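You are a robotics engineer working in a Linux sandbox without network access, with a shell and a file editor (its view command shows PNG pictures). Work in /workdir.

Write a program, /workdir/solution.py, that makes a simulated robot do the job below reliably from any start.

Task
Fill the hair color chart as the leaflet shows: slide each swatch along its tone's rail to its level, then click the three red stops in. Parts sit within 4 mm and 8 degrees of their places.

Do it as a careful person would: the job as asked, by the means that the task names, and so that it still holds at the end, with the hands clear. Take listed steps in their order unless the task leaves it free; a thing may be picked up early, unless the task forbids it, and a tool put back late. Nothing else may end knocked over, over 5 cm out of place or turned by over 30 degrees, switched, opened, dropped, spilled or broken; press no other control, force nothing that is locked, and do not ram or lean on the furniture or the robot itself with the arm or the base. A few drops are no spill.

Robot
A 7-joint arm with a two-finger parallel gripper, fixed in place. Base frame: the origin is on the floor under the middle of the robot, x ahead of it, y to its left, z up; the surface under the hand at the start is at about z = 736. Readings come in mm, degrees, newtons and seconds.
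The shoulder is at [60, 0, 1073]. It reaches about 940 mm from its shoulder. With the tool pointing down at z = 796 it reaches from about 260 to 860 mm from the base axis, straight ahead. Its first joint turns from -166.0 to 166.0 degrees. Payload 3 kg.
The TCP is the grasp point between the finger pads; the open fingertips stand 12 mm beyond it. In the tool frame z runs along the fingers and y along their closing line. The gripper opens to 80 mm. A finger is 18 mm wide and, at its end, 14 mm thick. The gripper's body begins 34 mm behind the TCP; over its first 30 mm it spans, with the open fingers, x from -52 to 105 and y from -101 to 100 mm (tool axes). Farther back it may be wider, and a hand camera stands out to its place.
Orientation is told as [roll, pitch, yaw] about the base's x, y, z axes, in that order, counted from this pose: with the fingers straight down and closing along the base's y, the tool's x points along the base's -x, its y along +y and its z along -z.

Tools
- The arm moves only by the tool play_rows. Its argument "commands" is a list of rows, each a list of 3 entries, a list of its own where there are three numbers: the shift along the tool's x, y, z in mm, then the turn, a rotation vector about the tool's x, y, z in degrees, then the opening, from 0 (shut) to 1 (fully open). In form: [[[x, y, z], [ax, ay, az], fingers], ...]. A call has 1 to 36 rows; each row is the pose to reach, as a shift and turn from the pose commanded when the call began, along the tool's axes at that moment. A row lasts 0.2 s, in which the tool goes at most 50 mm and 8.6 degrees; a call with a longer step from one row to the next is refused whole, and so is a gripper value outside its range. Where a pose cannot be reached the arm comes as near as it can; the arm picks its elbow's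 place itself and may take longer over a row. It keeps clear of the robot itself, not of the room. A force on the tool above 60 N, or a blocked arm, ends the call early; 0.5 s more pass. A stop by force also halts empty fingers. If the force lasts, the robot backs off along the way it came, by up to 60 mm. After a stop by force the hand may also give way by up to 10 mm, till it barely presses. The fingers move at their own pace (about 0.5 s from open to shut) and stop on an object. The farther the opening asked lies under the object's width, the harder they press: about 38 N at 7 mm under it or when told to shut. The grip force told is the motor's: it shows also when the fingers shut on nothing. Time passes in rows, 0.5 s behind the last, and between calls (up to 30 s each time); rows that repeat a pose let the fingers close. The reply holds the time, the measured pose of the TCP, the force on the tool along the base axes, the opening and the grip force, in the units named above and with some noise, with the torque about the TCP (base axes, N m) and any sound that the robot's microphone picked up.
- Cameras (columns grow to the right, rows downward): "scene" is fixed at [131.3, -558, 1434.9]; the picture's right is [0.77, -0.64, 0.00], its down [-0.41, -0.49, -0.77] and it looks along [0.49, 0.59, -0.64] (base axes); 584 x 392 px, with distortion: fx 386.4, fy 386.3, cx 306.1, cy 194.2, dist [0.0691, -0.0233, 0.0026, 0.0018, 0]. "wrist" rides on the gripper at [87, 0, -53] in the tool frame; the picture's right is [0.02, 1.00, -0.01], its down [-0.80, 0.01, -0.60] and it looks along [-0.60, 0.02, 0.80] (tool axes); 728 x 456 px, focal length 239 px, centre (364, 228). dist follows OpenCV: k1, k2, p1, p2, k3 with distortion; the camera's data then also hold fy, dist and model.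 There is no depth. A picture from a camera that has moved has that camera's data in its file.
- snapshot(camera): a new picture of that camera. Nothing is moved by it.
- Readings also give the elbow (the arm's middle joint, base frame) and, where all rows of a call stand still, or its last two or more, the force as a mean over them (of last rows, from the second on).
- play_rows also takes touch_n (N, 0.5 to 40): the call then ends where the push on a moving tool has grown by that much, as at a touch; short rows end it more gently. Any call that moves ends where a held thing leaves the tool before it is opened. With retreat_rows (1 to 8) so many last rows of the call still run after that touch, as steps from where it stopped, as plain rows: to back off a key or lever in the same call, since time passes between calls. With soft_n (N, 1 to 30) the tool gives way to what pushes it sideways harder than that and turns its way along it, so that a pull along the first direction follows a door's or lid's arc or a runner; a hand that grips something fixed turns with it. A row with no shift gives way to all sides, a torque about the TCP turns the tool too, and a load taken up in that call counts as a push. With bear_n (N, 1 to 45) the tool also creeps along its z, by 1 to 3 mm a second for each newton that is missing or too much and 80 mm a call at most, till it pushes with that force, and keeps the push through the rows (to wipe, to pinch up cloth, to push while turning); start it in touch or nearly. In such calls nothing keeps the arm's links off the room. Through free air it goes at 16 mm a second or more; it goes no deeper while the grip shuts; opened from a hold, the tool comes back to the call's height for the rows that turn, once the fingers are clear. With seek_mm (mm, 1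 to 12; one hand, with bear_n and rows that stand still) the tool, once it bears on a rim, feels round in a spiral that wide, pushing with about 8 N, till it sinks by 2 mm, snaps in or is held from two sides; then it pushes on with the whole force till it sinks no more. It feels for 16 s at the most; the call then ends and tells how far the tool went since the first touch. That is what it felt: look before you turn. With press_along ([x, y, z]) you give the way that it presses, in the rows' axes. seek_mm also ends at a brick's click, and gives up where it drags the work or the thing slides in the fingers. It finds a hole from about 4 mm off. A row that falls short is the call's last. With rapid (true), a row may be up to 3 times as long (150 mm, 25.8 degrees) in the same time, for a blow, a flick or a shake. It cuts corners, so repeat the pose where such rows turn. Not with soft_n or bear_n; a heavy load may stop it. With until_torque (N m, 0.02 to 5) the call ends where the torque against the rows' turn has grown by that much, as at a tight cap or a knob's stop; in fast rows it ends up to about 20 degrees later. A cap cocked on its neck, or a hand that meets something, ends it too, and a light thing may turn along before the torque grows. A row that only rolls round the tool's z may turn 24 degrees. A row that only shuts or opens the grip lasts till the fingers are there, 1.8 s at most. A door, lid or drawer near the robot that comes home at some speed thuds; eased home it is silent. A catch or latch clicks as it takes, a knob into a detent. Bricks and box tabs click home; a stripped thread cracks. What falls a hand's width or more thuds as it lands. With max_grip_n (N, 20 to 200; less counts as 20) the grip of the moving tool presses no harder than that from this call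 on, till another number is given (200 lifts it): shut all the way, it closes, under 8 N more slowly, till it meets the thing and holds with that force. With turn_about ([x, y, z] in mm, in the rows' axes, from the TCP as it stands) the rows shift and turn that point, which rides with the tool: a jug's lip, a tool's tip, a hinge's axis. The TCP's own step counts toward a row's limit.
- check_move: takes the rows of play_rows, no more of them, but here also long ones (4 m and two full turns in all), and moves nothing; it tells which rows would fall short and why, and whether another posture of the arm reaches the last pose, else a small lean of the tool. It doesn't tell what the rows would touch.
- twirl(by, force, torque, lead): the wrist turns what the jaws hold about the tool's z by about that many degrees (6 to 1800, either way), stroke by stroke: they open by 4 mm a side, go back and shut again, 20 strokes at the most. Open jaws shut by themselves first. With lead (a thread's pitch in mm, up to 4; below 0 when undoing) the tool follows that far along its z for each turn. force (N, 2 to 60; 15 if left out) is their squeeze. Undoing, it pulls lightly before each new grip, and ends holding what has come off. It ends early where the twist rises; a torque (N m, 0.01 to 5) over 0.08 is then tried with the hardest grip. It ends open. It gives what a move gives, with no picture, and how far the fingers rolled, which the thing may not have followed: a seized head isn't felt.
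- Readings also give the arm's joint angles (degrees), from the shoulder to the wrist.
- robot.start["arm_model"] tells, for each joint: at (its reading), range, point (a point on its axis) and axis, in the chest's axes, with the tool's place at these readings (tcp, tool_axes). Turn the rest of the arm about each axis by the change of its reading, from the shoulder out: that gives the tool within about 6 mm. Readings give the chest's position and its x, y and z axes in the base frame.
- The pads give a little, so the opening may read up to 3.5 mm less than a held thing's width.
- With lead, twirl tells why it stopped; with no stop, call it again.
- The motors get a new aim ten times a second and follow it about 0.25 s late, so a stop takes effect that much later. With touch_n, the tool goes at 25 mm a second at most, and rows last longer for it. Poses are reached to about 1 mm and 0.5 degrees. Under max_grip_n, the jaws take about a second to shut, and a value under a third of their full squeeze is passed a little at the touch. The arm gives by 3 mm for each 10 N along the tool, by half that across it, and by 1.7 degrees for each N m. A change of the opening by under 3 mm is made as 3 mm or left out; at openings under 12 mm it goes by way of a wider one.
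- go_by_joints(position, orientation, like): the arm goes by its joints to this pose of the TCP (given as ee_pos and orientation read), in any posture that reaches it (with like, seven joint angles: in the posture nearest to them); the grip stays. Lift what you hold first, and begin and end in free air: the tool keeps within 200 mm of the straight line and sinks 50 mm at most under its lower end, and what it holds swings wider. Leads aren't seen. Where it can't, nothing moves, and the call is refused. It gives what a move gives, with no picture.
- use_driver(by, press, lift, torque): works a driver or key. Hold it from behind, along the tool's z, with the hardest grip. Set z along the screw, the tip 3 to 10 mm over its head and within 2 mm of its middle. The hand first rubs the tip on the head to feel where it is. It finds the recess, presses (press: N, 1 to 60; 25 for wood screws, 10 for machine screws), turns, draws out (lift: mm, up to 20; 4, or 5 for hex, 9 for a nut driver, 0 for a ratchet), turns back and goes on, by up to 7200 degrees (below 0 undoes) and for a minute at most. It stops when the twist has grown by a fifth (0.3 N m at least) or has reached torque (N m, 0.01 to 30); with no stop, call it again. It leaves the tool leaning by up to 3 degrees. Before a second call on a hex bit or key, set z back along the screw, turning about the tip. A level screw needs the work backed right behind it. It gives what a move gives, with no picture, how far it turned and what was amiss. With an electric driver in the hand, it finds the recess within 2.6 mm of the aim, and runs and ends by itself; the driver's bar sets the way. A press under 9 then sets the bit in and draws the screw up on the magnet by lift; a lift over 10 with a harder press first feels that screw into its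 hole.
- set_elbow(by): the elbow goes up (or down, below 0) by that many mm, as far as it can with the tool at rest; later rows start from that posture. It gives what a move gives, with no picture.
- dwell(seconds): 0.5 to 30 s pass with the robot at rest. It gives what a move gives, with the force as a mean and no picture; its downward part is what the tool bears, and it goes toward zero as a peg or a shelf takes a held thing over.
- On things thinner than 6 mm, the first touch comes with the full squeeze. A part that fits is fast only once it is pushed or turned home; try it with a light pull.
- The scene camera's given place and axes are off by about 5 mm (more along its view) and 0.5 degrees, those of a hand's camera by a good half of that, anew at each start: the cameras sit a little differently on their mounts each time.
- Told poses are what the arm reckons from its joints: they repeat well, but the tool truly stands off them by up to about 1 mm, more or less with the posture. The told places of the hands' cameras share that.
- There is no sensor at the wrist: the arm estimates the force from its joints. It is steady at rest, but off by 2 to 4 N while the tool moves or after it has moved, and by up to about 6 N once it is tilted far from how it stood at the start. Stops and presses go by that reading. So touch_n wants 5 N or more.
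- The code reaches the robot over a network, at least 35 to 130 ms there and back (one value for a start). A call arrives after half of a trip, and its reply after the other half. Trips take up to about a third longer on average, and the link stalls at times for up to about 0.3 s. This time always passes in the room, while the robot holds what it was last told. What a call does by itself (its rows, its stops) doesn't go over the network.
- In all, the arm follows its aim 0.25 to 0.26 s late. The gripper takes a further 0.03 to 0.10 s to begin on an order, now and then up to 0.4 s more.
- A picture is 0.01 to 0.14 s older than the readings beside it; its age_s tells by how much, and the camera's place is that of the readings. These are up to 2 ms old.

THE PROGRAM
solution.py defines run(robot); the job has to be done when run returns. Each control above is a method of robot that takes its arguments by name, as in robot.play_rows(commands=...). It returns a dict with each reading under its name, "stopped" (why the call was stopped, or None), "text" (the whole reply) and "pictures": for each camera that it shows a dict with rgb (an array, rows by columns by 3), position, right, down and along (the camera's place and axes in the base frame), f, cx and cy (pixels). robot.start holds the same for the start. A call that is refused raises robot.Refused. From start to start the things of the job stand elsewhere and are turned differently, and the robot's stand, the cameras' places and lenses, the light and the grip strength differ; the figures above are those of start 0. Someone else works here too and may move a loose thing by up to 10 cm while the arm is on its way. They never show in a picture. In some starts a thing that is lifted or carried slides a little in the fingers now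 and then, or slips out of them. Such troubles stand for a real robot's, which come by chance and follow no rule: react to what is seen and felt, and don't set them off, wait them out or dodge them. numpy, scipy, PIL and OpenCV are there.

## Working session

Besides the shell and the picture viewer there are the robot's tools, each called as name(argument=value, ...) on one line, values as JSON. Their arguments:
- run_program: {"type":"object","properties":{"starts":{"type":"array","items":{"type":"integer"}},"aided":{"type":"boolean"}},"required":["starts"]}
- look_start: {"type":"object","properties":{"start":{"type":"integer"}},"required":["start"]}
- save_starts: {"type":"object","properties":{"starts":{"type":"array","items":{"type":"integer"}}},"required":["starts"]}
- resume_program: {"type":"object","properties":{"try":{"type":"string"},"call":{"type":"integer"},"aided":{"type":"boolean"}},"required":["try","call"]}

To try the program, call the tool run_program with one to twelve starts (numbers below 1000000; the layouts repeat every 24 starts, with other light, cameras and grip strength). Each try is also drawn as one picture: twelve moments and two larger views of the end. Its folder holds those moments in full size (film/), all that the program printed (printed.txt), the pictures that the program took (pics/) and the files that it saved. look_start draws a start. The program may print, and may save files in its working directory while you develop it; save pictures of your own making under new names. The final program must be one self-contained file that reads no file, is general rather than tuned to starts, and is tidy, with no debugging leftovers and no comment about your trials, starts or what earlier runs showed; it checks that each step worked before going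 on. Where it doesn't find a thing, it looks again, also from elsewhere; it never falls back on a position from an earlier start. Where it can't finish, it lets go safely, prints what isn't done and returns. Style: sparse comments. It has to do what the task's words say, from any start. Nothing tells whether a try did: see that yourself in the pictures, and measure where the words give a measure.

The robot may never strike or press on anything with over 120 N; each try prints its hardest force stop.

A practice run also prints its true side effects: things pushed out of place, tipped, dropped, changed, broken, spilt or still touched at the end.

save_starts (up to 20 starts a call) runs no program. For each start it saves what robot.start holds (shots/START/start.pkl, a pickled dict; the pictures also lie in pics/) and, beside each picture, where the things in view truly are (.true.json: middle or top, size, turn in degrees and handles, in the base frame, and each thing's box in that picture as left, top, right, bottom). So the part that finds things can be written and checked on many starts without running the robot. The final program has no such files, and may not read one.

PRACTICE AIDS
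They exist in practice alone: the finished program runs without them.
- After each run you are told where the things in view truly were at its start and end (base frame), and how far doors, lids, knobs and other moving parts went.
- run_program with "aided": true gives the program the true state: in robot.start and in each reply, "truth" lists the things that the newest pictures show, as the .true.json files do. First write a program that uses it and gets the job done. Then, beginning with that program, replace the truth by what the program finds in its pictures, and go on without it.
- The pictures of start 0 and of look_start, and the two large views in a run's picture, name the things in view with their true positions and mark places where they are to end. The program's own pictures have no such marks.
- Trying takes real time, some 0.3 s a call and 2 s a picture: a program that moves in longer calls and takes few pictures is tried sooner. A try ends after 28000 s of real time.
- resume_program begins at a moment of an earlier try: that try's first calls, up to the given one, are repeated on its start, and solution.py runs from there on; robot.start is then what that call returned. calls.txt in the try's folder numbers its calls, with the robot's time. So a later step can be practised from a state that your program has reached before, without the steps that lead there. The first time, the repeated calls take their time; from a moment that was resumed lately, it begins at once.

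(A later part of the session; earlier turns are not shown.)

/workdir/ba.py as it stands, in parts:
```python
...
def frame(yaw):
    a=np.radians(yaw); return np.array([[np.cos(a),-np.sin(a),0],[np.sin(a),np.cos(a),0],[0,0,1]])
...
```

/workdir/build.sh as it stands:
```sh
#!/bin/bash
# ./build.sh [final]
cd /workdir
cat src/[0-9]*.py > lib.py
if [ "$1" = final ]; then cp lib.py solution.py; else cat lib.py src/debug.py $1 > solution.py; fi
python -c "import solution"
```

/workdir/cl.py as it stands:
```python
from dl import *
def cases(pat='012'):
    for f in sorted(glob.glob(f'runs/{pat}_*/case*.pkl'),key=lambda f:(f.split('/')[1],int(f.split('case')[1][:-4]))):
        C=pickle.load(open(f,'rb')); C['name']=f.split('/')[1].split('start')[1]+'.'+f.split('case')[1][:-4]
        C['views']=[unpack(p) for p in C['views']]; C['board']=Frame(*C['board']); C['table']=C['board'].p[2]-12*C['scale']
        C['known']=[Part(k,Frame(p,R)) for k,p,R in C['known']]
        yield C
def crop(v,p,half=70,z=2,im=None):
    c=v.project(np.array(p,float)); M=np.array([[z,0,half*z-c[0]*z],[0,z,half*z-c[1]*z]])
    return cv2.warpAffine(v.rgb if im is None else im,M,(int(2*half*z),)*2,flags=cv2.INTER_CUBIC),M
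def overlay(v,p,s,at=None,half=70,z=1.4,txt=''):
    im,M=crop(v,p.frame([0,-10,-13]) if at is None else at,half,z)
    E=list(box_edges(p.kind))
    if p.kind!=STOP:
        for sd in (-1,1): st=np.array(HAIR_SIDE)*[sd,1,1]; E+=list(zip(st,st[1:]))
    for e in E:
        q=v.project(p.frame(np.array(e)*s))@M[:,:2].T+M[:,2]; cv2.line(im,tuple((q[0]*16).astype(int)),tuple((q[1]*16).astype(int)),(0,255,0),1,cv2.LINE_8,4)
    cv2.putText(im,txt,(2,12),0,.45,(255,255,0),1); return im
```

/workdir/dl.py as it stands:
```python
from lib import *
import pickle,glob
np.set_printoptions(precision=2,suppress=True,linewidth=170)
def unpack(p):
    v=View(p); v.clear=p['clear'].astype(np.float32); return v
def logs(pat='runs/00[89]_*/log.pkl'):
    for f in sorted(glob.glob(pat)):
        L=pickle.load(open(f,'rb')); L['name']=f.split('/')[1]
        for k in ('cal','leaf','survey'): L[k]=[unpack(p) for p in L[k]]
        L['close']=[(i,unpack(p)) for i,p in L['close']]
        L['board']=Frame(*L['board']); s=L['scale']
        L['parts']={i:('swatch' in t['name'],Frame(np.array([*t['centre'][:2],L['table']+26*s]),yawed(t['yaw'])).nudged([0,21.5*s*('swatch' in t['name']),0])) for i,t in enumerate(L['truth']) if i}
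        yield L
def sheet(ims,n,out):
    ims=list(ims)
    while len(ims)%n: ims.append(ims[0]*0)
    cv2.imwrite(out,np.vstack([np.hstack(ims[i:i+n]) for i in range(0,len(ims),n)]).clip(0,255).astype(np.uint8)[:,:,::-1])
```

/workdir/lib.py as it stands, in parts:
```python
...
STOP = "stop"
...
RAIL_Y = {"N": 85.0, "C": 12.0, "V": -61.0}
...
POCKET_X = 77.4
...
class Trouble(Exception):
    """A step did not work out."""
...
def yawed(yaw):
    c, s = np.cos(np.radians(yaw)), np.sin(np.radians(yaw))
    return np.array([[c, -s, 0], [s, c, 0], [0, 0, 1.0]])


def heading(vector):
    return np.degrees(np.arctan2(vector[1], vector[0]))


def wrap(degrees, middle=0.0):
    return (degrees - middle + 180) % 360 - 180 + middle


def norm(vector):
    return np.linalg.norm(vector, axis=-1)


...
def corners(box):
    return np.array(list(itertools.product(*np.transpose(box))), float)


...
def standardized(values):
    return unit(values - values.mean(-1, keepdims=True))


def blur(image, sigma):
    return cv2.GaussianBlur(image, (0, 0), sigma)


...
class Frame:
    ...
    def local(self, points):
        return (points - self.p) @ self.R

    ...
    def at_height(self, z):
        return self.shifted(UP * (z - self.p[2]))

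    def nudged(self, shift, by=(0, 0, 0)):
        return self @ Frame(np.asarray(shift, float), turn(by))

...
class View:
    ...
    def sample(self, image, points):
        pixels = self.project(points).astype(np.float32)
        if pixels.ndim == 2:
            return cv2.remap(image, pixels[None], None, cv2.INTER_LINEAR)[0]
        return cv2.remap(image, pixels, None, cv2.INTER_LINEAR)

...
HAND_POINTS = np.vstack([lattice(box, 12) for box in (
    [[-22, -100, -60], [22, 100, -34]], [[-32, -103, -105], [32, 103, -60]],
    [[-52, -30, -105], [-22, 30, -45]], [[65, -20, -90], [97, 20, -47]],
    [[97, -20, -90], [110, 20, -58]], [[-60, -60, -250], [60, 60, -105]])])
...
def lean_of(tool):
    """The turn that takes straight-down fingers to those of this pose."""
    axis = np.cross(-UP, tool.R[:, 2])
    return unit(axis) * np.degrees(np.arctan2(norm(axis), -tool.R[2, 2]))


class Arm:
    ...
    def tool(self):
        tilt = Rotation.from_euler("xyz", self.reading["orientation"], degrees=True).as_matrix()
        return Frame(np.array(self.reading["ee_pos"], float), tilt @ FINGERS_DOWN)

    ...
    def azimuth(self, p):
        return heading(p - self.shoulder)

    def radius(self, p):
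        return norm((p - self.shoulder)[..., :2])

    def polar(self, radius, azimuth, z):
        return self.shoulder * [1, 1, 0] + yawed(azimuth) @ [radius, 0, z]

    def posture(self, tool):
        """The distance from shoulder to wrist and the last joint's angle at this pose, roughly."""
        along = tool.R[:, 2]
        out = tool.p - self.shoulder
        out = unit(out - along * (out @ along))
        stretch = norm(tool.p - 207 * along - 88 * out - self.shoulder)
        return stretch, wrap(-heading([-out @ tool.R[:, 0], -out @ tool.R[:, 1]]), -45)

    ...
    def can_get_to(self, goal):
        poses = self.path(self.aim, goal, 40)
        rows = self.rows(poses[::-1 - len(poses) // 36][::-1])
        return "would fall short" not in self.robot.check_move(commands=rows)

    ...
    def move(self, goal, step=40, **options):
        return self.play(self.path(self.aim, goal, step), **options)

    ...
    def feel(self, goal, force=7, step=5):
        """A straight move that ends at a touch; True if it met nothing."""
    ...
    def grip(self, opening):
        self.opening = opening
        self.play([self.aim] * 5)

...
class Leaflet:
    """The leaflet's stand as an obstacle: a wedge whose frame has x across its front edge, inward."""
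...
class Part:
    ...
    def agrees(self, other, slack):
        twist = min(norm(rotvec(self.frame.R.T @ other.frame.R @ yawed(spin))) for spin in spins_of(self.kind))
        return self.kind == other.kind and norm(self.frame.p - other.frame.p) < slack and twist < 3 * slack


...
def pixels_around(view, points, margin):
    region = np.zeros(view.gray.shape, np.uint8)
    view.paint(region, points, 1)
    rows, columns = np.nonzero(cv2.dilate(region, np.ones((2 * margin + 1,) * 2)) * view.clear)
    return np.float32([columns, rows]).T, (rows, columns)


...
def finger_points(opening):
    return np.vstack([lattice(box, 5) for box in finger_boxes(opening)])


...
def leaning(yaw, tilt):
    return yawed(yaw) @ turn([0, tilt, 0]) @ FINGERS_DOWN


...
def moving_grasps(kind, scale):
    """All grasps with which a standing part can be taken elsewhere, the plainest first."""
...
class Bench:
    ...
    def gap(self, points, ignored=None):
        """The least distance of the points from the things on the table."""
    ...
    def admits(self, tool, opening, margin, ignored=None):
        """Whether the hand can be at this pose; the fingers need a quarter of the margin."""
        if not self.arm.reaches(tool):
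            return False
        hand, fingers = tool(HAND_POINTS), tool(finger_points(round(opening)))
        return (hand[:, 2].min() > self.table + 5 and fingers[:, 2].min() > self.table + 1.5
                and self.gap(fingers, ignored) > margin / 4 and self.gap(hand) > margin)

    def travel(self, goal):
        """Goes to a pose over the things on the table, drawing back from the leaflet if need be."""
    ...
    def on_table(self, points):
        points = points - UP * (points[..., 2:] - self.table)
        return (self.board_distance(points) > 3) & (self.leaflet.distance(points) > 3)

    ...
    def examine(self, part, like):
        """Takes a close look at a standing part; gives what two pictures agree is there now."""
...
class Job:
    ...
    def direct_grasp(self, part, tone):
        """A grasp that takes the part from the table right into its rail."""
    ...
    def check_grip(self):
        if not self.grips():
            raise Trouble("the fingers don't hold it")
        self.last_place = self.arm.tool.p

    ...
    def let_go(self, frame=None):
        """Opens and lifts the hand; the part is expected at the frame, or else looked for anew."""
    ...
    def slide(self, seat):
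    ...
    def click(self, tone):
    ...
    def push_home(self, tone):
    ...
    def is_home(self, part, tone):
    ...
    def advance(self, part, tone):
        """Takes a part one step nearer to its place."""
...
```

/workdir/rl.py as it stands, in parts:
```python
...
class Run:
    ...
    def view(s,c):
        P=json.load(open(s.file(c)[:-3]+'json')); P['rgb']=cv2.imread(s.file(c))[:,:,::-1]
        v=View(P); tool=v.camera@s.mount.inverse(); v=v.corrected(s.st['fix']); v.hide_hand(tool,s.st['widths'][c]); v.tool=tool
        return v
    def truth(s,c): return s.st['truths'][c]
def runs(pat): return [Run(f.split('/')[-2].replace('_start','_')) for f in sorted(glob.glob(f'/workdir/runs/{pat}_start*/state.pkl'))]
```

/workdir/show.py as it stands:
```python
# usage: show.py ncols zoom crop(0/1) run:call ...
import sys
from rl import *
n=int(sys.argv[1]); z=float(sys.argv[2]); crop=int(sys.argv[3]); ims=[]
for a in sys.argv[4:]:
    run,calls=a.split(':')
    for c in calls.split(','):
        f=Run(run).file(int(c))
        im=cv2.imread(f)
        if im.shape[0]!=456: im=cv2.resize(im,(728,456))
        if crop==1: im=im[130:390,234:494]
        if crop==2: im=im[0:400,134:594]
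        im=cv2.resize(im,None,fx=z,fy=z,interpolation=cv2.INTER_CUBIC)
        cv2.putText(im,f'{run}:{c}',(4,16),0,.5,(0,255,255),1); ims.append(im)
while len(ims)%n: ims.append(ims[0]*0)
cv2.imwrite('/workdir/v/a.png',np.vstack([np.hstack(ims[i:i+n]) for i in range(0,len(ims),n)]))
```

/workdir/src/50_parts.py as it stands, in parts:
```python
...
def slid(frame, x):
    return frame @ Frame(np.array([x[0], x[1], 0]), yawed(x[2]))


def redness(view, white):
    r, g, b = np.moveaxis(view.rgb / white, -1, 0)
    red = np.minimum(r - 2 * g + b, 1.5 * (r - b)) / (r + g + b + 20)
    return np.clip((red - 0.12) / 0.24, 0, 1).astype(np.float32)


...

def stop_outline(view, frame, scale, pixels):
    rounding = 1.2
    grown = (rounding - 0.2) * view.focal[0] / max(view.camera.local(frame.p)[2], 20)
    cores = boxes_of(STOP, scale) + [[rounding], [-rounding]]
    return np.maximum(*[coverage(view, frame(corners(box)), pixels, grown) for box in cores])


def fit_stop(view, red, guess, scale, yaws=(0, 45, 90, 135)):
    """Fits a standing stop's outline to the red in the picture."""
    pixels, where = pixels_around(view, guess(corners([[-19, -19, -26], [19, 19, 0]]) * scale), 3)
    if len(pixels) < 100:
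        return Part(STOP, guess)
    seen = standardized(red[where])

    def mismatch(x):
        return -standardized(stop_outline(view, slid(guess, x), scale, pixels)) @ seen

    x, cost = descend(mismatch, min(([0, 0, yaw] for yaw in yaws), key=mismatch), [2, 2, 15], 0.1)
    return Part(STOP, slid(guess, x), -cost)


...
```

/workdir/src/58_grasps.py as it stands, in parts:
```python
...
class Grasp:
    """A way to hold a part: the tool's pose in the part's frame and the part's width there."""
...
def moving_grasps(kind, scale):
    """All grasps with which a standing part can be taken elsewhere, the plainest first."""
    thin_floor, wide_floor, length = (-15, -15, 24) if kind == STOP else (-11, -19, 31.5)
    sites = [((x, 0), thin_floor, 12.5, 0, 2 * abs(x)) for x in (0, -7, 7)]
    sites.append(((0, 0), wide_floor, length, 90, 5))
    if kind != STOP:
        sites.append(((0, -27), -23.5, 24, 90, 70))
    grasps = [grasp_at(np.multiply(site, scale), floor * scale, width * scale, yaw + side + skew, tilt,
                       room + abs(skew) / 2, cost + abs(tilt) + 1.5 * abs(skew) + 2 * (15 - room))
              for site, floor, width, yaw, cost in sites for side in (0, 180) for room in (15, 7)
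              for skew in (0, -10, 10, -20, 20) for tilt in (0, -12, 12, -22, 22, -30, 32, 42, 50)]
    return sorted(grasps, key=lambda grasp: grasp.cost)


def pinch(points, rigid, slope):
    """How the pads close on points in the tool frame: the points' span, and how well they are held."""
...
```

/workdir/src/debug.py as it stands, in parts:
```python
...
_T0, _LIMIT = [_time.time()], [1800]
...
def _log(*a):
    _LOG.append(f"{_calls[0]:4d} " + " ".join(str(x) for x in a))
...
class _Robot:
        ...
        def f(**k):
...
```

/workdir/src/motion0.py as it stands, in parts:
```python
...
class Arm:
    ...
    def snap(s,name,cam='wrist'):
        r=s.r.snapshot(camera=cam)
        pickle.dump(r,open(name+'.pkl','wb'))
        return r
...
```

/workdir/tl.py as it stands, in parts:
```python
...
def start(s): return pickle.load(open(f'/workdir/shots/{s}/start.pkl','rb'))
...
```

```bash
cd /workdir && ./lg 015_18 44 72 | cut -c1-150; echo; for a in "015_16 508 515" "015_18 274 281" "015_20 458 465"; do ./lg $a | grep play | cut -c1-130 | head -4; echo; done; python - <<'E'
from rl import *
for n in ('015_16','015_18','015_17'):
    R=Run(n); last=None; out=[]
    for c,T in R.st['truths'].items():
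        b=[t for t in T if 'board' in t['name']]
        if b and (b[0]['centre'],b[0]['yaw'])!=last: last=(b[0]['centre'],b[0]['yaw']); out.append((c,*last[0][:2],last[1]))
    print(n,out[:10], R.board.p, round(R.board.yaw,1))
E
```

```text
 44 snap wrist
 44 < recognize <3N [ 376.2 -273.6 756.5] -68 s=0.92>
 44 > place_in_rail <3N [ 376.4 -273.3 756.5] -68 s=0.96> N
 44 > advance <3N [ 376.4 -273.3 756.5] -68 s=0.96> N
 44 > place_in_rail <3N [ 376.4 -273.3 756.5] -68 s=0.96> N
 44 > take <3N [ 376.4 -273.3 756.5] -68 s=0.96> G([0. 0. 1.5] yaw-180 lean0 w12 o27 c0 land rest)
 45 play 4 [23.6 2.7 35. ] -> [376.3,-273.3,778.8] [-0.2,-0.1,112.5] F [-0.5,0.1,1.1] w 27.5 
 46 play 2 [ 0. -0.1 0.3] -> [376.3,-273.2,778.7] [-0.1,-0.1,112.5] F [-0.6,0.2,1.1] w 27.5 
 47 play 6 [ 0.1 -0. 20.7] 8 -> [376.4,-274.1,757.6] [0.3,0.0,112.5] F [-0.8,0.1,1.6] w 27.5 
 48 play 5 [0. 0. 0.] -> [376.4,-274.0,757.7] [0.3,0.0,112.5] F [-0.7,0.1,2.0] w 8.0 
 48 > lift
 49 play 2 [ -0. 0. -30.] -> [376.0,-273.7,787.5] [0.4,0.0,112.5] F [-1.0,-0.4,1.7] w 8.0 
 49 > lower_into_pocket N
 50 play 28 [-178.1 -424.6 -24.5] -> [701.6,53.0,811.1] [0.2,-0.1,-176.9] F [-0.8,-0.4,1.4] w 8.0 
 51 snap wrist
 51 < board_is_in_place False
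 51 > follow_board
 52 play 12 [-121.9 75.1 -97.2] -> [584.1,-28.4,908.3] [0.2,-0.2,-176.9] F [-0.2,-0.4,1.1] w 8.0 
 53 snap wrist
 54 play 12 [121.5 -74.9 108.6] -> [700.4,53.1,799.0] [0.2,-0.1,-177.0] F [-0.8,-0.5,1.7] w 8.0 
 55 play 2 [1. 0.4 0.5] -> [701.9,52.5,798.9] [0.2,-0.1,-176.9] F [-1.2,-0.4,1.5] w 8.0 
 56 play 4 [ 0. -0. 18.4] 8 -> [701.7,52.6,780.2] [0.2,-0.1,-176.9] F [-0.7,-0.3,2.3] w 8.0 
 57 play 8 [ 0. -0. 16.] 6 -> [702.0,52.5,773.2] [0.2,-0.1,-176.9] F [-0.8,-0.2,1.6] w 8.0 STOP 7: touch
 58 play 1 [ 0.1 0. -0. ] -> [702.0,52.6,773.2] [0.2,-0.1,-176.9] F [-0.8,-0.2,1.7] w 8.0 
 59 play 5 [ 0. -0. 8.7] 6 -> [702.7,52.5,772.9] [0.2,-0.1,-176.9] F [-1.0,-0.2,1.8] w 8.0 STOP 4: touch
 60 play 1 [ 0.7 0. -0. ] -> [702.7,52.5,772.9] [0.2,-0.1,-176.9] F [-1.0,-0.2,1.8] w 8.0 
 61 play 5 [ 0. -0. 8.4] 6 -> [703.4,52.6,773.3] [0.2,-0.1,-176.9] F [-0.8,0.0,1.8] w 8.0 STOP 4: touch
 62 play 1 [ 0.7 -0.1 -0. ] -> [703.4,52.5,773.3] [0.2,-0.1,-176.9] F [-0.8,0.0,1.6] w 8.0 
 62 ! lower_into_pocket it doesn't go into the pocket
 62 ! advance it doesn't go into the pocket
 62 > recover
 62 > put_down F[ 376.4 -273.3 756.5]y-68
 63 play 29 [-344. 307.9 -14.3] -> [376.5,-273.7,787.2] [0.2,0.2,112.4] F [-0.8,-0.5,0.2] w 8.0 
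 64 play 2 [-0.4 -0.1 11.2] -> [376.8,-273.0,776.8] [-0.3,0.0,112.3] F [-1.1,0.4,-0.1] w 8.0 
 65 play 14 [ 0.1 0.5 26.8] 6 -> [376.6,-273.3,761.8] [-0.3,0.0,112.3] F [-0.4,1.1,1.2] w 8.0 STOP 9: touch
 65 < put_down True
 65 > let_go F[ 376.4 -273.3 756.5]y-68
 66 play 5 [0. 0. 0.] -> [376.6,-273.3,761.8] [-0.3,0.0,112.3] F [-0.5,1.1,1.3] w 20.8 
 67 play 2 [ 0. 0. -30.] -> [376.0,-273.4,791.7] [-0.3,0.0,112.3] F [-1.3,0.4,1.3] w 20.8 
 67 > find 3N N
 67 > examine <3N [ 376.4 -273.3 756.5] -68 s=0.00> F[ 376.4 -273.3 758. ]y-68
 68 play 5 [-63.7 -2. -36.6] -> [354.2,-213.5,828.2] [-0.2,0.0,112.3] F [-1.1,0.1,1.0] w 20.8 
 69 snap wrist
 69 < recognize <3N [ 376. -272.9 756.5] -67 s=0.96>
 70 play 5 [40.8 -1. 14.7] -> [370.8,-250.8,813.8] [-0.2,0.0,112.3] F [-1.4,-0.1,1.8] w 20.8 
 71 snap wrist
 71 < recognize <3N [ 375.9 -272.9 756.5] -67 s=0.91>
 71 > place_in_rail <3N [ 376. -272.9 756.5] -67 s=0.96> N
 71 > advance <3N [ 376. -272.9 756.5] -67 s=0.96> N
 71 > place_in_rail <3N [ 376. -272.9 756.5] -67 s=0.96> N
 71 > take <3N [ 376. -272.9 756.5] -67 s=0.96> G([0. 0. 1.5] yaw-180 lean0 w12 o27 c0 land rest)
 72 play 4 [22.4 3.6 35.3] -> [375.6,-273.0,778.4] [0.2,0.0,112.8] F [-0.6,-0.3,1.2] w 26.9 

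 508 play 2 [-1. 0.3 1.3] -> [727.4,-103.4,813.7] [0.0,0.0,82.2] F [0.7,0.2,0.5] w 11.4 
 509 play 4 [ 0. 0. 18.5] 8 -> [727.9,-103.1,795.0] [0.0,0.0,82.2] F [-0.7,1.9,0.7] w 11.4 
 510 play 8 [ 0. 0. 16.] 6 -> [728.0,-103.4,789.3] [0.0,0.0,82.2] F [0.5,1.4,1.7] w 11.4 STOP 5: touch
 511 play 1 [-0.1 -0.6 0. ] -> [728.0,-103.4,789.3] [0.0,0.0,82.2] F [0.4,1.6,1.4] w 11.4 

 274 play 2 [0.3 0.1 1.2] -> [708.8,-88.1,798.8] [0.0,0.1,2.8] F [-1.5,-1.4,0.9] w 7.7 
 275 play 4 [-0. -0. 18.3] 8 -> [708.8,-88.3,780.5] [0.0,0.0,2.8] F [-0.4,-1.8,0.5] w 7.7 
 276 play 8 [-0. -0. 16.] 6 -> [708.6,-88.3,773.9] [0.0,0.1,2.8] F [-0.5,-1.6,1.3] w 7.7 STOP 6: touch
 277 play 1 [ 0.2 -0.2 0. ] -> [708.7,-88.4,773.9] [0.0,0.1,2.8] F [-0.4,-1.6,1.0] w 7.7 

 458 play 2 [ 0.2 -0.2 1. ] -> [697.9,168.6,802.3] [0.2,-0.2,-83.5] F [1.7,0.8,2.8] w 8.4 
 459 play 4 [ 0. -0. 17.4] 8 -> [698.1,168.1,785.2] [0.2,-0.2,-83.5] F [0.5,1.3,2.6] w 8.4 
 460 play 8 [ 0. -0. 16.] 6 -> [699.2,168.7,780.0] [0.2,-0.2,-83.5] F [-0.1,-0.5,3.5] w 8.4 STOP 6: touch
 461 play 1 [-0.1 1.3 0. ] -> [699.1,168.7,780.0] [0.2,-0.2,-83.5] F [0.6,-0.5,2.7] w 8.4 

015_16 [(0, 655.0, -15.0, -98.0), (1127, 653.0, -15.0, -98.0), (2221, 652.0, -16.0, -98.0), (2486, 652.0, -16.0, -99.0), (2665, 651.0, -17.0, -99.0)] [650.   -17.46 761.16] -99.3
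015_18 [(0, 633.0, -33.0, 3.0), (150, 633.0, -34.0, 3.0), (230, 632.0, -34.0, 3.0)] [630.75 -33.82 743.01] 2.9
015_17 [(0, 475.0, 529.0, -59.0), (619, 474.0, 528.0, -60.0)] [475.4  528.35 749.08] -60.0
```

```bash
cd /workdir && cat tl.py | head -20; cat > t11.py <<'E'
from rl import *
from tl import start
R=Run('015_19')
class Rb: pass
r=Rb(); r.start=start(19); j=Job(r); b=j.bench; b.board,b.scale=R.board,R.scale
L=R.st['leaflet']; b.leaflet=Leaflet(Frame(L[0],L[1]),L[2],L[3]); print(b.leaflet.frame.p,b.leaflet.frame.yaw,L[2:],R.scale)
p=Part('9N',Frame(np.array([866.7,354.6,766.3]),yawed(-65))); b.loose=[p]
print(j.arm.radius(p.frame.p),j.arm.azimuth(p.frame.p),b.leaflet.frame.local(p.frame.p))
out=[]
for g in moving_grasps('9N',R.scale):
    T=p.frame@g.hold; st,ro=j.arm.posture(T)
    if st<730 and -200<ro<110 and g.opening-g.width>14:
        out.append((round(b.gap(T(HAND_POINTS)),1),round(st),round(ro),round(g.width),round(norm(lean_of(T))),round(heading(T.R[:,1])-90),g.hold.p[:2],round(T(finger_points(round(g.opening)))[:,2].min()-b.table,1)))
for o in sorted(out,key=lambda o:-o[0])[:14]: print(o)
E
python t11.py; python show.py 2 1 0 015_19:300,302
```

```text
import json,pickle,numpy as np,os
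def things(s):
    d={}
    for c in ['scene','wrist']:
        for t in json.load(open(f'/workdir/shots/{s}/pics/000_{c}.true.json'))['things']:
            d[tuple(t['centre'])]=t
    return list(d.values())
def start(s): return pickle.load(open(f'/workdir/shots/{s}/start.pkl','rb'))
def allstarts(): return sorted([int(x) for x in os.listdir('/workdir/shots')],key=lambda s:(s%24,s))
[825.97  58.48 740.51] 4.982100073218417 (np.float64(201.6450173660763), np.float64(0.5769086123493963)) 0.9903221133806288
881.2763074087492 23.740687191647886 [ 66.29 291.46  25.79]
(np.float64(2.5), 686, -135, 24, 50, -175, array([  0.  , -26.74]), np.float64(2.5))
(np.float64(2.5), 686, -135, 24, 50, -175, array([  0.  , -26.74]), np.float64(2.5))
(np.float64(-1.4), 689, -145, 24, 42, -175, array([  0.  , -26.74]), np.float64(2.5))
(np.float64(-1.4), 689, -145, 24, 42, -175, array([  0.  , -26.74]), np.float64(2.5))
(np.float64(-7.3), 699, -152, 24, 32, -175, array([  0.  , -26.74]), np.float64(2.5))
(np.float64(-7.3), 699, -152, 24, 32, -175, array([  0.  , -26.74]), np.float64(2.5))
(np.float64(-8.6), 702, 27, 24, 30, 5, array([  0.  , -26.74]), np.float64(2.5))
(np.float64(-8.6), 702, 27, 24, 30, 5, array([  0.  , -26.74]), np.float64(2.5))
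(np.float64(-10.2), 724, -152, 31, 32, -175, array([0., 0.]), np.float64(7.0))
(np.float64(-10.2), 713, -146, 31, 42, -175, array([0., 0.]), np.float64(7.0))
(np.float64(-10.2), 724, -152, 31, 32, -175, array([0., 0.]), np.float64(7.0))
(np.float64(-10.2), 710, -136, 31, 50, -175, array([0., 0.]), np.float64(7.0))
(np.float64(-10.2), 713, -146, 31, 42, -175, array([0., 0.]), np.float64(7.0))
(np.float64(-10.2), 710, -136, 31, 50, -175, array([0., 0.]), np.float64(7.0))
```

View /workdir/v/a.png

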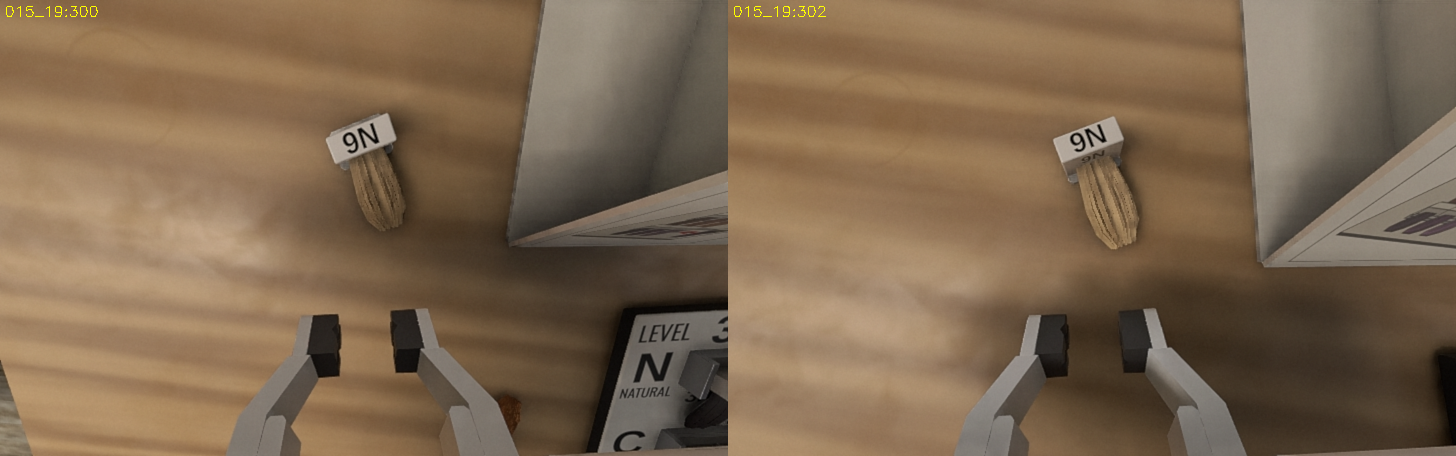

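```bash
cd /workdir && grep -n "< any_grasp" runs/015_start2[01]/log.txt | cut -c1-150; python - <<'E'
def sub(f,a,b,n=1):
    s=open(f).read(); assert a in s,(f,a); open(f,'w').write(s.replace(a,b,n))
P='src/50_parts.py'
sub(P,'def stop_outline(view, frame, scale, pixels):','def stop_outline(view, frame, scale, pixels, sunk):')
sub(P,'''[[rounding], [-rounding]]
''','''[[rounding], [-rounding]]
    cores[1, 0, 2] += sunk * scale
''')
sub(P,'''def fit_stop(view, red, guess, scale, yaws=(0, 45, 90, 135)):
    """Fits a standing stop's outline to the red in the picture."""''','''def fit_stop(view, red, guess, scale, sunk=0.0):
    """Fits a standing stop's outline, less the part that is sunk in a pocket, to the red in the picture."""''')
sub(P,'slid(guess, x), scale, pixels))','slid(guess, x), scale, pixels, sunk))')
sub(P,'for yaw in yaws), key=mismatch)','for yaw in (0, 45, 90, 135)), key=mismatch)')
G='src/58_grasps.py'
sub(G,'''    return sorted(grasps, key=lambda grasp: grasp.cost)


def pinch''','''    off_centre = [Grasp(grasp.hold.nudged([0, shift, 0]), grasp.width, min(grasp.opening + 2 * abs(shift), 80),
                        grasp.cost + 40) for grasp in grasps for shift in (-15, 15)]
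    return sorted(grasps + off_centre, key=lambda grasp: grasp.cost)


def pinch''')
E
./build.sh; cat > t12.py <<'E'
from rl import *
for R in runs('015'):
    out=[]; on=False
    for l in R.lines:
        c=int(l.split()[0]) if l else 0
        if c>1500: break
        m=re.search(r'> recognize view stop F\[(.*?)\]y(-?\d+)',l)
        if m:
            p=np.array(m[1].split(),float)
            if p[2]>R.table+32*R.scale:
                v=R.view(c); g=Frame(p,yawed(int(m[2]))); red=redness(v,R.white)
                a=[fit_stop(v,red,g,R.scale,s) for s in (0,5.5)]
                seat=min((R.board.nudged(np.array([POCKET_X,y,26])*R.scale) for y in RAIL_Y.values()),key=lambda s:norm(s.p-p))
                out.append('%.2f/%.2f(%.1f,%.1f,%.0f)'%(a[0].score,a[1].score,*seat.local(a[1].frame.p)[:2],wrap(2*(a[1].frame.yaw-seat.yaw))/2))
    print(R.name,' '.join(out[:10]))
E
python t12.py
```

```text
runs/015_start20/log.txt:124:  83 < any_grasp G([-0.4  0.2 -1.5] yaw-269 lean13 w34 o50 c12 land[0.07, -0.04, -1.0] rest(0, 0, -1))
runs/015_start20/log.txt:713: 344 < any_grasp G([0.  0.  3.2] yaw0 lean22 w13 o28 c22 land rest)
runs/015_start20/log.txt:1183: 563 < any_grasp G([ 0.   0.  -0.8] yaw-90 lean22 w25 o40 c27 land rest)
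runs/015_start21/log.txt:62:  45 < any_grasp G([0.  0.  3.4] yaw0 lean22 w13 o28 c22 land rest)
runs/015_start21/log.txt:786: 365 < any_grasp G([  0.  -27.3  -8.9] yaw90 lean30 w24 o39 c100 land rest)
015_16 0.82/0.82(-3.1,5.6,1) 0.90/0.90(-3.9,4.9,2) 0.89/0.88(-3.8,5.3,2) 0.90/0.90(-2.6,3.2,1) 0.80/0.80(-2.3,3.9,0) 0.94/0.96(-3.9,2.6,1)
015_17 0.82/0.82(0.5,3.1,-1) 0.89/0.87(-1.1,1.2,1) 0.90/0.88(-0.3,0.5,0) 0.92/0.91(1.1,-0.5,-3) 0.93/0.95(0.6,-0.8,-0) 0.84/0.84(1.2,1.4,0)
015_18 0.90/0.90(1.7,-0.6,-1) 0.94/0.94(1.4,-0.4,-0) 0.81/0.83(1.4,-0.6,1) 0.92/0.94(2.1,-0.4,0) 0.94/0.94(0.7,-1.0,1)
015_19 Traceback (most recent call last):
  File "/workdir/t12.py", line 11, in <module>
    v=R.view(c); g=Frame(p,yawed(int(m[2]))); red=redness(v,R.white)
  File "/workdir/rl.py", line 16, in view
    P=json.load(open(s.file(c)[:-3]+'json')); P['rgb']=cv2.imread(s.file(c))[:,:,::-1]
                     ~~~~~~^^^
  File "/workdir/rl.py", line 14, in file
    def file(s,c): return s.files[c]
                          ~~~~~~~^^^
KeyError: 606
```

```bash
cd /workdir && cat > t13.py <<'E'
from rl import *
from cl import crop,sheet
ims=[]
for n,cs in (('015_17',(458,460,462,625)),('015_16',(552,554,556,474)),('015_18',(530,532,534,536))):
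    R=Run(n)
    for c in cs:
        v=R.view(c); l=[l for l in R.lines if l.startswith('%4d > recognize'%c)][0]
        p=np.array(re.search(r'F\[(.*?)\]',l)[1].split(),float)-[0,0,12]
        ims+=[crop(v,p,48,2)[0],crop(v,p,48,2,np.dstack([redness(v,R.white)*255]*3))[0]]
sheet(ims,8,'v/a.png')
E
python t13.py
```

```text
(no output)
```

View /workdir/v/a.png

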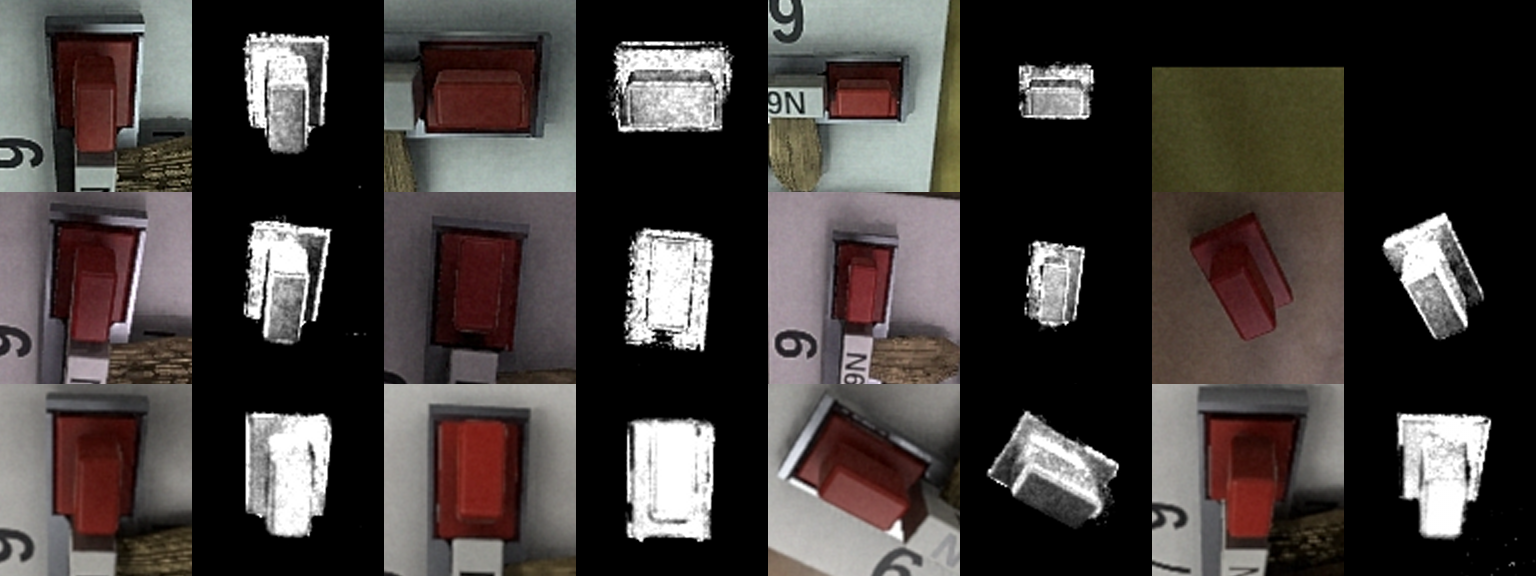

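```bash
cd /workdir && python - <<'E'
def sub(f,a,b,n=1):
    s=open(f).read(); assert a in s,(f,a); open(f,'w').write(s.replace(a,b,n))
P='src/50_parts.py'
sub(P,'def stop_outline(view, frame, scale, pixels, sunk):','def stop_outline(view, frame, scale, pixels):')
sub(P,'''    cores[1, 0, 2] += sunk * scale
''','')
sub(P,'''def fit_stop(view, red, guess, scale, sunk=0.0):
    """Fits a standing stop's outline, less the part that is sunk in a pocket, to the red in the picture."""''','''def fit_stop(view, red, guess, scale):
    """Fits a standing stop's outline to the red in the picture."""''')
sub(P,'slid(guess, x), scale, pixels, sunk))','slid(guess, x), scale, pixels))')
E
./build.sh; cat > t12.py <<'E'
from rl import *
from cl import cases
import lib
def raw(view,white):
    r,g,b=np.moveaxis(view.rgb/white,-1,0); return (np.minimum(r-2*g+b,1.5*(r-b))/(r+g+b+20)).astype(np.float32)
V=[(None,None),(0.05,0.10),(0.06,0.14),(0.04,0.08)]
def fits(v,white,g,s):
    r=blur(raw(v,white),0.6); _,wh=pixels_around(v,g(corners([[-19,-19,-26],[19,19,0]])*s),3)
    if len(_)<100: return None
    bg=np.percentile(r[wh],30)
    return [fit_stop(v,redness(v,white) if a is None else np.clip((r-bg-a)/b,0,1),g,s) for a,b in V]
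S={'seat':[],'table':[],'topple':[]}; D=[]
for R in runs('015')+runs('011')+runs('012'):
    n=0; prev=None
    for l in R.lines:
        c=int(l.split()[0]) if l else 0
        m=re.search(r'> recognize view stop F\[(.*?)\]y(-?\d+)',l)
        if m and c in R.files and n<22:
            p=np.array(m[1].split(),float)
            if min(norm(np.array(t['centre'][:2])-p[:2]) for t in R.truth(c) if 'stop' in t['name'] or 'board' in t['name'])>8: continue
            n+=1; a=fits(R.view(c),R.white,Frame(p,yawed(int(m[2]))),R.scale)
            if not a or max(x.score for x in a)<.5: continue
            S['seat' if p[2]>R.table+32*R.scale else 'table'].append([x.score for x in a])
            if prev and c-prev[0]==2: D.append([norm(x.frame.p-y.frame.p) for x,y in zip(a,prev[1])])
            prev=c,a
for C in cases():
    if C['kind']==STOP and C['truth']['tilt']>15:
        A=[fits(v,C['white'],Frame(np.array([*C['truth']['centre'][:2],C['table']+26*C['scale']]),np.eye(3)),C['scale']) for v in C['views']]
        S['topple']+=[[x.score for x in a] for a in A if a]
for k in S: print(k,len(S[k]),np.percentile(S[k],[0,10,50,90,100],axis=0).T)
print('disagree',np.percentile(D,[50,90,100],axis=0).T)
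E
OMP_NUM_THREADS=1 python t12.py
```

```text
seat 35 [[0.73 0.8  0.9  0.96 0.96]
 [0.81 0.88 0.91 0.94 0.95]
 [0.8  0.9  0.92 0.94 0.96]
 [0.83 0.86 0.9  0.93 0.95]]
table 47 [[0.   0.78 0.96 0.98 0.98]
 [0.68 0.82 0.98 0.99 0.99]
 [0.67 0.82 0.99 0.99 0.99]
 [0.68 0.82 0.97 0.98 0.99]]
topple 46 [[0.66 0.78 0.83 0.87 0.93]
 [0.72 0.78 0.83 0.87 0.9 ]
 [0.72 0.79 0.83 0.88 0.92]
 [0.72 0.78 0.83 0.86 0.88]]
disagree [[  1.24   8.04 272.03]
 [  1.47   7.61 271.19]
 [  1.28   7.95 271.45]
 [  1.44   7.18 270.93]]
```

```bash
cd /workdir && cat > ev <<'E'
#!/bin/bash
# ev run from to : events only
./lg $1 $2 $3 | grep -E "fit_fallen|> (look_around|find_fallen|survey|clear_around|push_home|follow_board)|< (any_grasp|put_down|recognize)|! advance|left the|thud|DROP|is_bare False" | sed 's/STOP.*left the.*/LEFT/' | cut -c1-${4:-125}
E
chmod +x ev; for a in "015_16 186 265" "015_18 101 135" "015_18 466 490" "015_20 48 115" "015_20 279 300"; do echo == $a; ./ev $a | grep -v "< recog"; done; echo clicks $(cat runs/015*/log.txt | grep -c "> click") snaps $(cat runs/015*/log.txt | grep play | grep -c " snap ")
```

```text
== 015_16 186 265
 189 play 26 [ -10.3 -246.5 -25.1] -> [451.7,7.2,830.8] [0.1,-0.1,49.6] F [-0.7,0.8,-0.2] w 0.0 LEFT
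 189 ! advance the arm was stopped on its way
 191 > look_around [435.5 15.7 831.2]
 205 play 29 [-41.3 237.1 -25.1] -> [546.7,-47.7,838.5] [0.6,0.5,-9.9] F [-0.2,2.0,-0.8] w 0.0 LEFT
 205 ! advance the arm was stopped on its way
 207 > look_around [532.7 -40.7 831.2]
 211 > find_fallen 5C [532.7 -40.7 831.2]
 219 fit_fallen 4 <5C [532.8 -37. 786.3] 154 s=0.32 up=[-0.01,-0.01,1.0]>
 227 fit_fallen 4 <5C [532.9 -37.1 786.5] 153 s=0.32 up=[-0.0,-0.01,1.0]>
 231 > follow_board
 235 < any_grasp G([0. 0. 0.9] yaw-180 lean0 w13 o28 c0 land rest)
 246 < put_down True
 263 > push_home C
== 015_18 101 135
 103 play 36 [-227.7 -123.1 -24.5] -> [704.7,-11.9,812.5] [0.0,-0.1,178.4] F [-0.4,0.0,0.7] w 0.0 LEFT
 103 ! advance the arm was stopped on its way
 105 > look_around [701. 6.6 812.5]
 109 > find_fallen 3C [701. 6.6 812.5]
 117 fit_fallen 4 <3C [668.4 -9.8 779.5] -82 s=0.22 up=[-0.61,0.03,0.79]>
 125 fit_fallen 4 <3C [707.1 -18.3 771. ] -4 s=0.23 up=[-0.24,0.06,0.97]>
 133 fit_fallen 4 <3C [709. -20.3 771.7] -4 s=0.23 up=[-0.33,0.13,0.94]>
 135 < any_grasp G([-3.1 0.9 2.6] yaw-2 lean21 w14 o30 c19 land[-0.01,-0.12,-0.99] rest(0,0,-1))
== 015_18 466 490
 468 play 29 [-339.1 91.3 -24.5] -> [401.4,-155.9,813.1] [-0.1,0.2,16.7] F [-0.6,-0.3,1.0] w 0.0 LEFT
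 468 ! advance the arm was stopped on its way
 470 > look_around [ 379.5 -160.4 812.5]
 485 > follow_board
== 015_20 48 115
 50 play 35 [-145.1 -269.1 -25.3] -> [538.0,-8.4,817.6] [-0.2,0.1,36.7] F [0.2,-1.4,0.8] w 0.0 LEFT
 50 ! advance the arm was stopped on its way
 52 > look_around [536.3 -25.3 817. ]
 66 > find_fallen 3N [536.3 -25.3 817. ]
 74 fit_fallen 4 <3N [513. -16.5 771.6] -104 s=0.27 up=[-0.07,0.22,0.97]>
 82 fit_fallen 4 <3N [513.3 -16.6 771.5] -103 s=0.29 up=[-0.07,0.21,0.98]>
 83 < any_grasp G([-0.4 0.2 -1.5] yaw-269 lean13 w34 o50 c12 land[0.07,-0.04,-1.0] rest(0,0,-1))
 94 < put_down True
 96 > look_around [ 549.2 -102.7 767. ]
 115 > push_home N
== 015_20 279 300
 281 play 27 [294.6 61.6 -25.3] -> [603.2,299.0,816.6] [0.3,-0.2,2.5] F [0.0,1.2,1.2] w 0.0 LEFT
 281 ! advance the arm was stopped on its way
 283 > look_around [611.5 324.1 817. ]
clicks 15 snaps 15
```

```bash
cd /workdir && cat > ed.py <<'E'
def sub(f,a,b,n=1):
    import glob
    f=glob.glob(f'/workdir/src/{f}*')[0]
    s=open(f).read(); assert a in s,(f,a); open(f,'w').write(s.replace(a,b,n))
E
python - <<'E'
from ed import sub
sub('50','''def redness(view, white):
    r, g, b = np.moveaxis(view.rgb / white, -1, 0)
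    red = np.minimum(r - 2 * g + b, 1.5 * (r - b)) / (r + g + b + 20)
    return np.clip((red - 0.12) / 0.24, 0, 1).astype(np.float32)
''','''def redness(view, white):
    r, g, b = np.moveaxis(view.rgb / np.float32(white), -1, 0)
    return blur(np.minimum(r - 2 * g + b, 1.5 * (r - b)) / (r + g + b + 20), 0.6)


def ramp(values, start, length):
    return np.clip((values - start) / length, 0, 1)
''')
sub('50','standardized(red[where])','standardized(ramp(red[where], np.percentile(red[where], 30) + 0.06, 0.14))')
sub('50','blur(view.sample(red, field), 8) * shown, 0.55','blur(view.sample(ramp(red, 0.12, 0.2), field), 8) * shown, 0.5')
sub('55','cv2.dilate(redness(view, white), ','cv2.dilate(ramp(redness(view, white), 0.12, 0.2), ')
sub('60','return part if part.score > 0.93 else None','return part if part.score > (0.94 if self.on_table(guess.p) else 0.83) else None')
sub('60','found.agrees(earlier, 2)','found.agrees(earlier, 2.5 if found.kind == STOP else 1.8)')
sub('60','''        arm = self.arm
        yaw = heading(like.R[:, 1]) - 90
''','''        arm = self.arm
        arm.opening = arm.opening and 80
        yaw = heading(like.R[:, 1]) - 90
''')
sub('60','self.admits(pose, arm.width, 15)','self.admits(pose, 80, 15)')
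sub('60','''        self.arm.opening = 80
        target =''','''        target =''')
sub('60','''        self.arm.opening = 80
        fits = []''','''        fits = []''')
sub('60','len(misses) >= 2 and np.median(misses) < 2','len(misses) > 0 and np.median(misses) < 1.6')
sub('70','''        for _ in range(3):
            self.check_grip()
            arm.feel(arm.aim.at_height(home.p[2] - 5), 6, 2)
            if arm.tool.p[2] < home.p[2] + 2.8:
                return self.check_grip()
            arm.move(Frame(arm.tool.p, arm.aim.R))
''','''        for _ in range(2):
            self.check_grip()
            arm.feel(arm.aim.at_height(home.p[2] - 5), 6, 2)
            if arm.tool.p[2] < home.p[2] + 2.8 or self.snapped():
                return self.check_grip()
''')
sub('70','''    def click(self, tone):
        arm = self.arm
        rest = arm.force
        while not arm.sounds and''','''    def snapped(self):
        return "snap" in " ".join(self.arm.sounds)

    def press(self):
        arm = self.arm
        rest = arm.force
        while not self.snapped() and''')
sub('70','''        if "snap" in " ".join(arm.sounds):
            self.clicked.add(tone)
''','')
sub('70','''    def push_home(self, tone):
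''','''    def push_home(self, tone):
        """Slides a swatch to its level or presses a stop in; True if that was heard to snap."""
''')
sub('70','''            self.click(tone)
        else:
            seat = self.slide(seat)
        self.let_go(seat)
''','''            self.press()
        else:
            seat = self.slide(seat)
        self.let_go(seat)
        return kind == STOP and self.snapped()
''')
sub('70','''        self.clicked = set()
''','')
sub('70','return tone in self.clicked or pushed_again','return pushed_again')
sub('70','''        """Takes a part one step nearer to its place."""''','''        """Takes a part one step nearer to its place; True if it is sure to be there."""''')
sub('70','''                if self.is_home(part, tone):
                    bench.loose.remove(part)
                    bench.fitted.append(part)
                    return
                self.advance(part, tone)
''','''                if self.is_home(part, tone) or self.advance(part, tone):
                    return bench.fitted.append(bench.loose.pop())
''')
sub('70','''            search = len(known) < needed and next(searches, None)
            if search:
                search()
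            elif known:
                part = min(known, key=lambda part: norm(part.frame.p - self.last_place))
                if part.stands:
                    grasp = self.direct_grasp(part, tone)
                    part = bench.examine(part, part.frame @ grasp.hold if grasp else self.arm.aim)
                if part and part.kind == kind:
                    self.last_place = part.frame.p
                    return part
            else:
                return None
''','''            if len(known) < needed:
                search = next(searches, None)
                if not search:
                    return None
                search()
                continue
            part = min(known, key=lambda part: norm(part.frame.p - self.last_place))
            if part.stands:
                grasp = self.direct_grasp(part, tone)
                part = bench.examine(part, part.frame @ grasp.hold if grasp else self.arm.aim)
            if part and part.kind == kind:
                self.last_place = part.frame.p
                return part
''')
sub('debug','work direct_grasp is_home','work direct_grasp is_home snapped place_in_rail')
E
cat > src/droptest.py <<'E'

_LIMIT[0] = 2700
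_lower, _dropped = Job.lower_into_pocket, set()
def _lower2(self, tone):
    b, arm = self.bench, self.arm
    task = self.held.kind, tone
    rng = np.random.default_rng(int(abs(b.board.p[1]) * 100) + len(self.to_do))
    if task not in _dropped and rng.random() < (0.8 if task[0] == STOP else 0.5):
        _dropped.add(task)
        if rng.random() < 0.55:
            p = b.board(np.array([rng.uniform(-100, 110), rng.uniform(-125, 125), 0])); lean = rng.choice([0, 0, 30])
        else:
            p = arm.polar(np.clip(arm.radius(arm.aim.p), 430, 700), arm.azimuth(arm.aim.p), 0) + [*rng.uniform(-30, 30, 2), 0]; lean = rng.uniform(55, 85)
        p = np.array([*p[:2], b.top + 56 + (lean > 50) * rng.uniform(0, 40)])
        for _ in range(200):
            T = Frame(p, leaning(arm.azimuth(p) + rng.uniform(60, 130), lean) if lean else leaning(rng.uniform(0, 360), 0))
            if b.admits(T, 30, 10) and arm.can_get_to(T):
                b.travel(T); arm.grip(80); arm.grip(0); _log('DROP', task, p, lean)
                arm.passed = p + [*rng.uniform(-20, 20, 2), 0]
                raise Trouble('test')
    return _lower(self, tone)
Job.lower_into_pocket = _lower2
E
./build.sh src/droptest.py
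```

```text
(no output)
```

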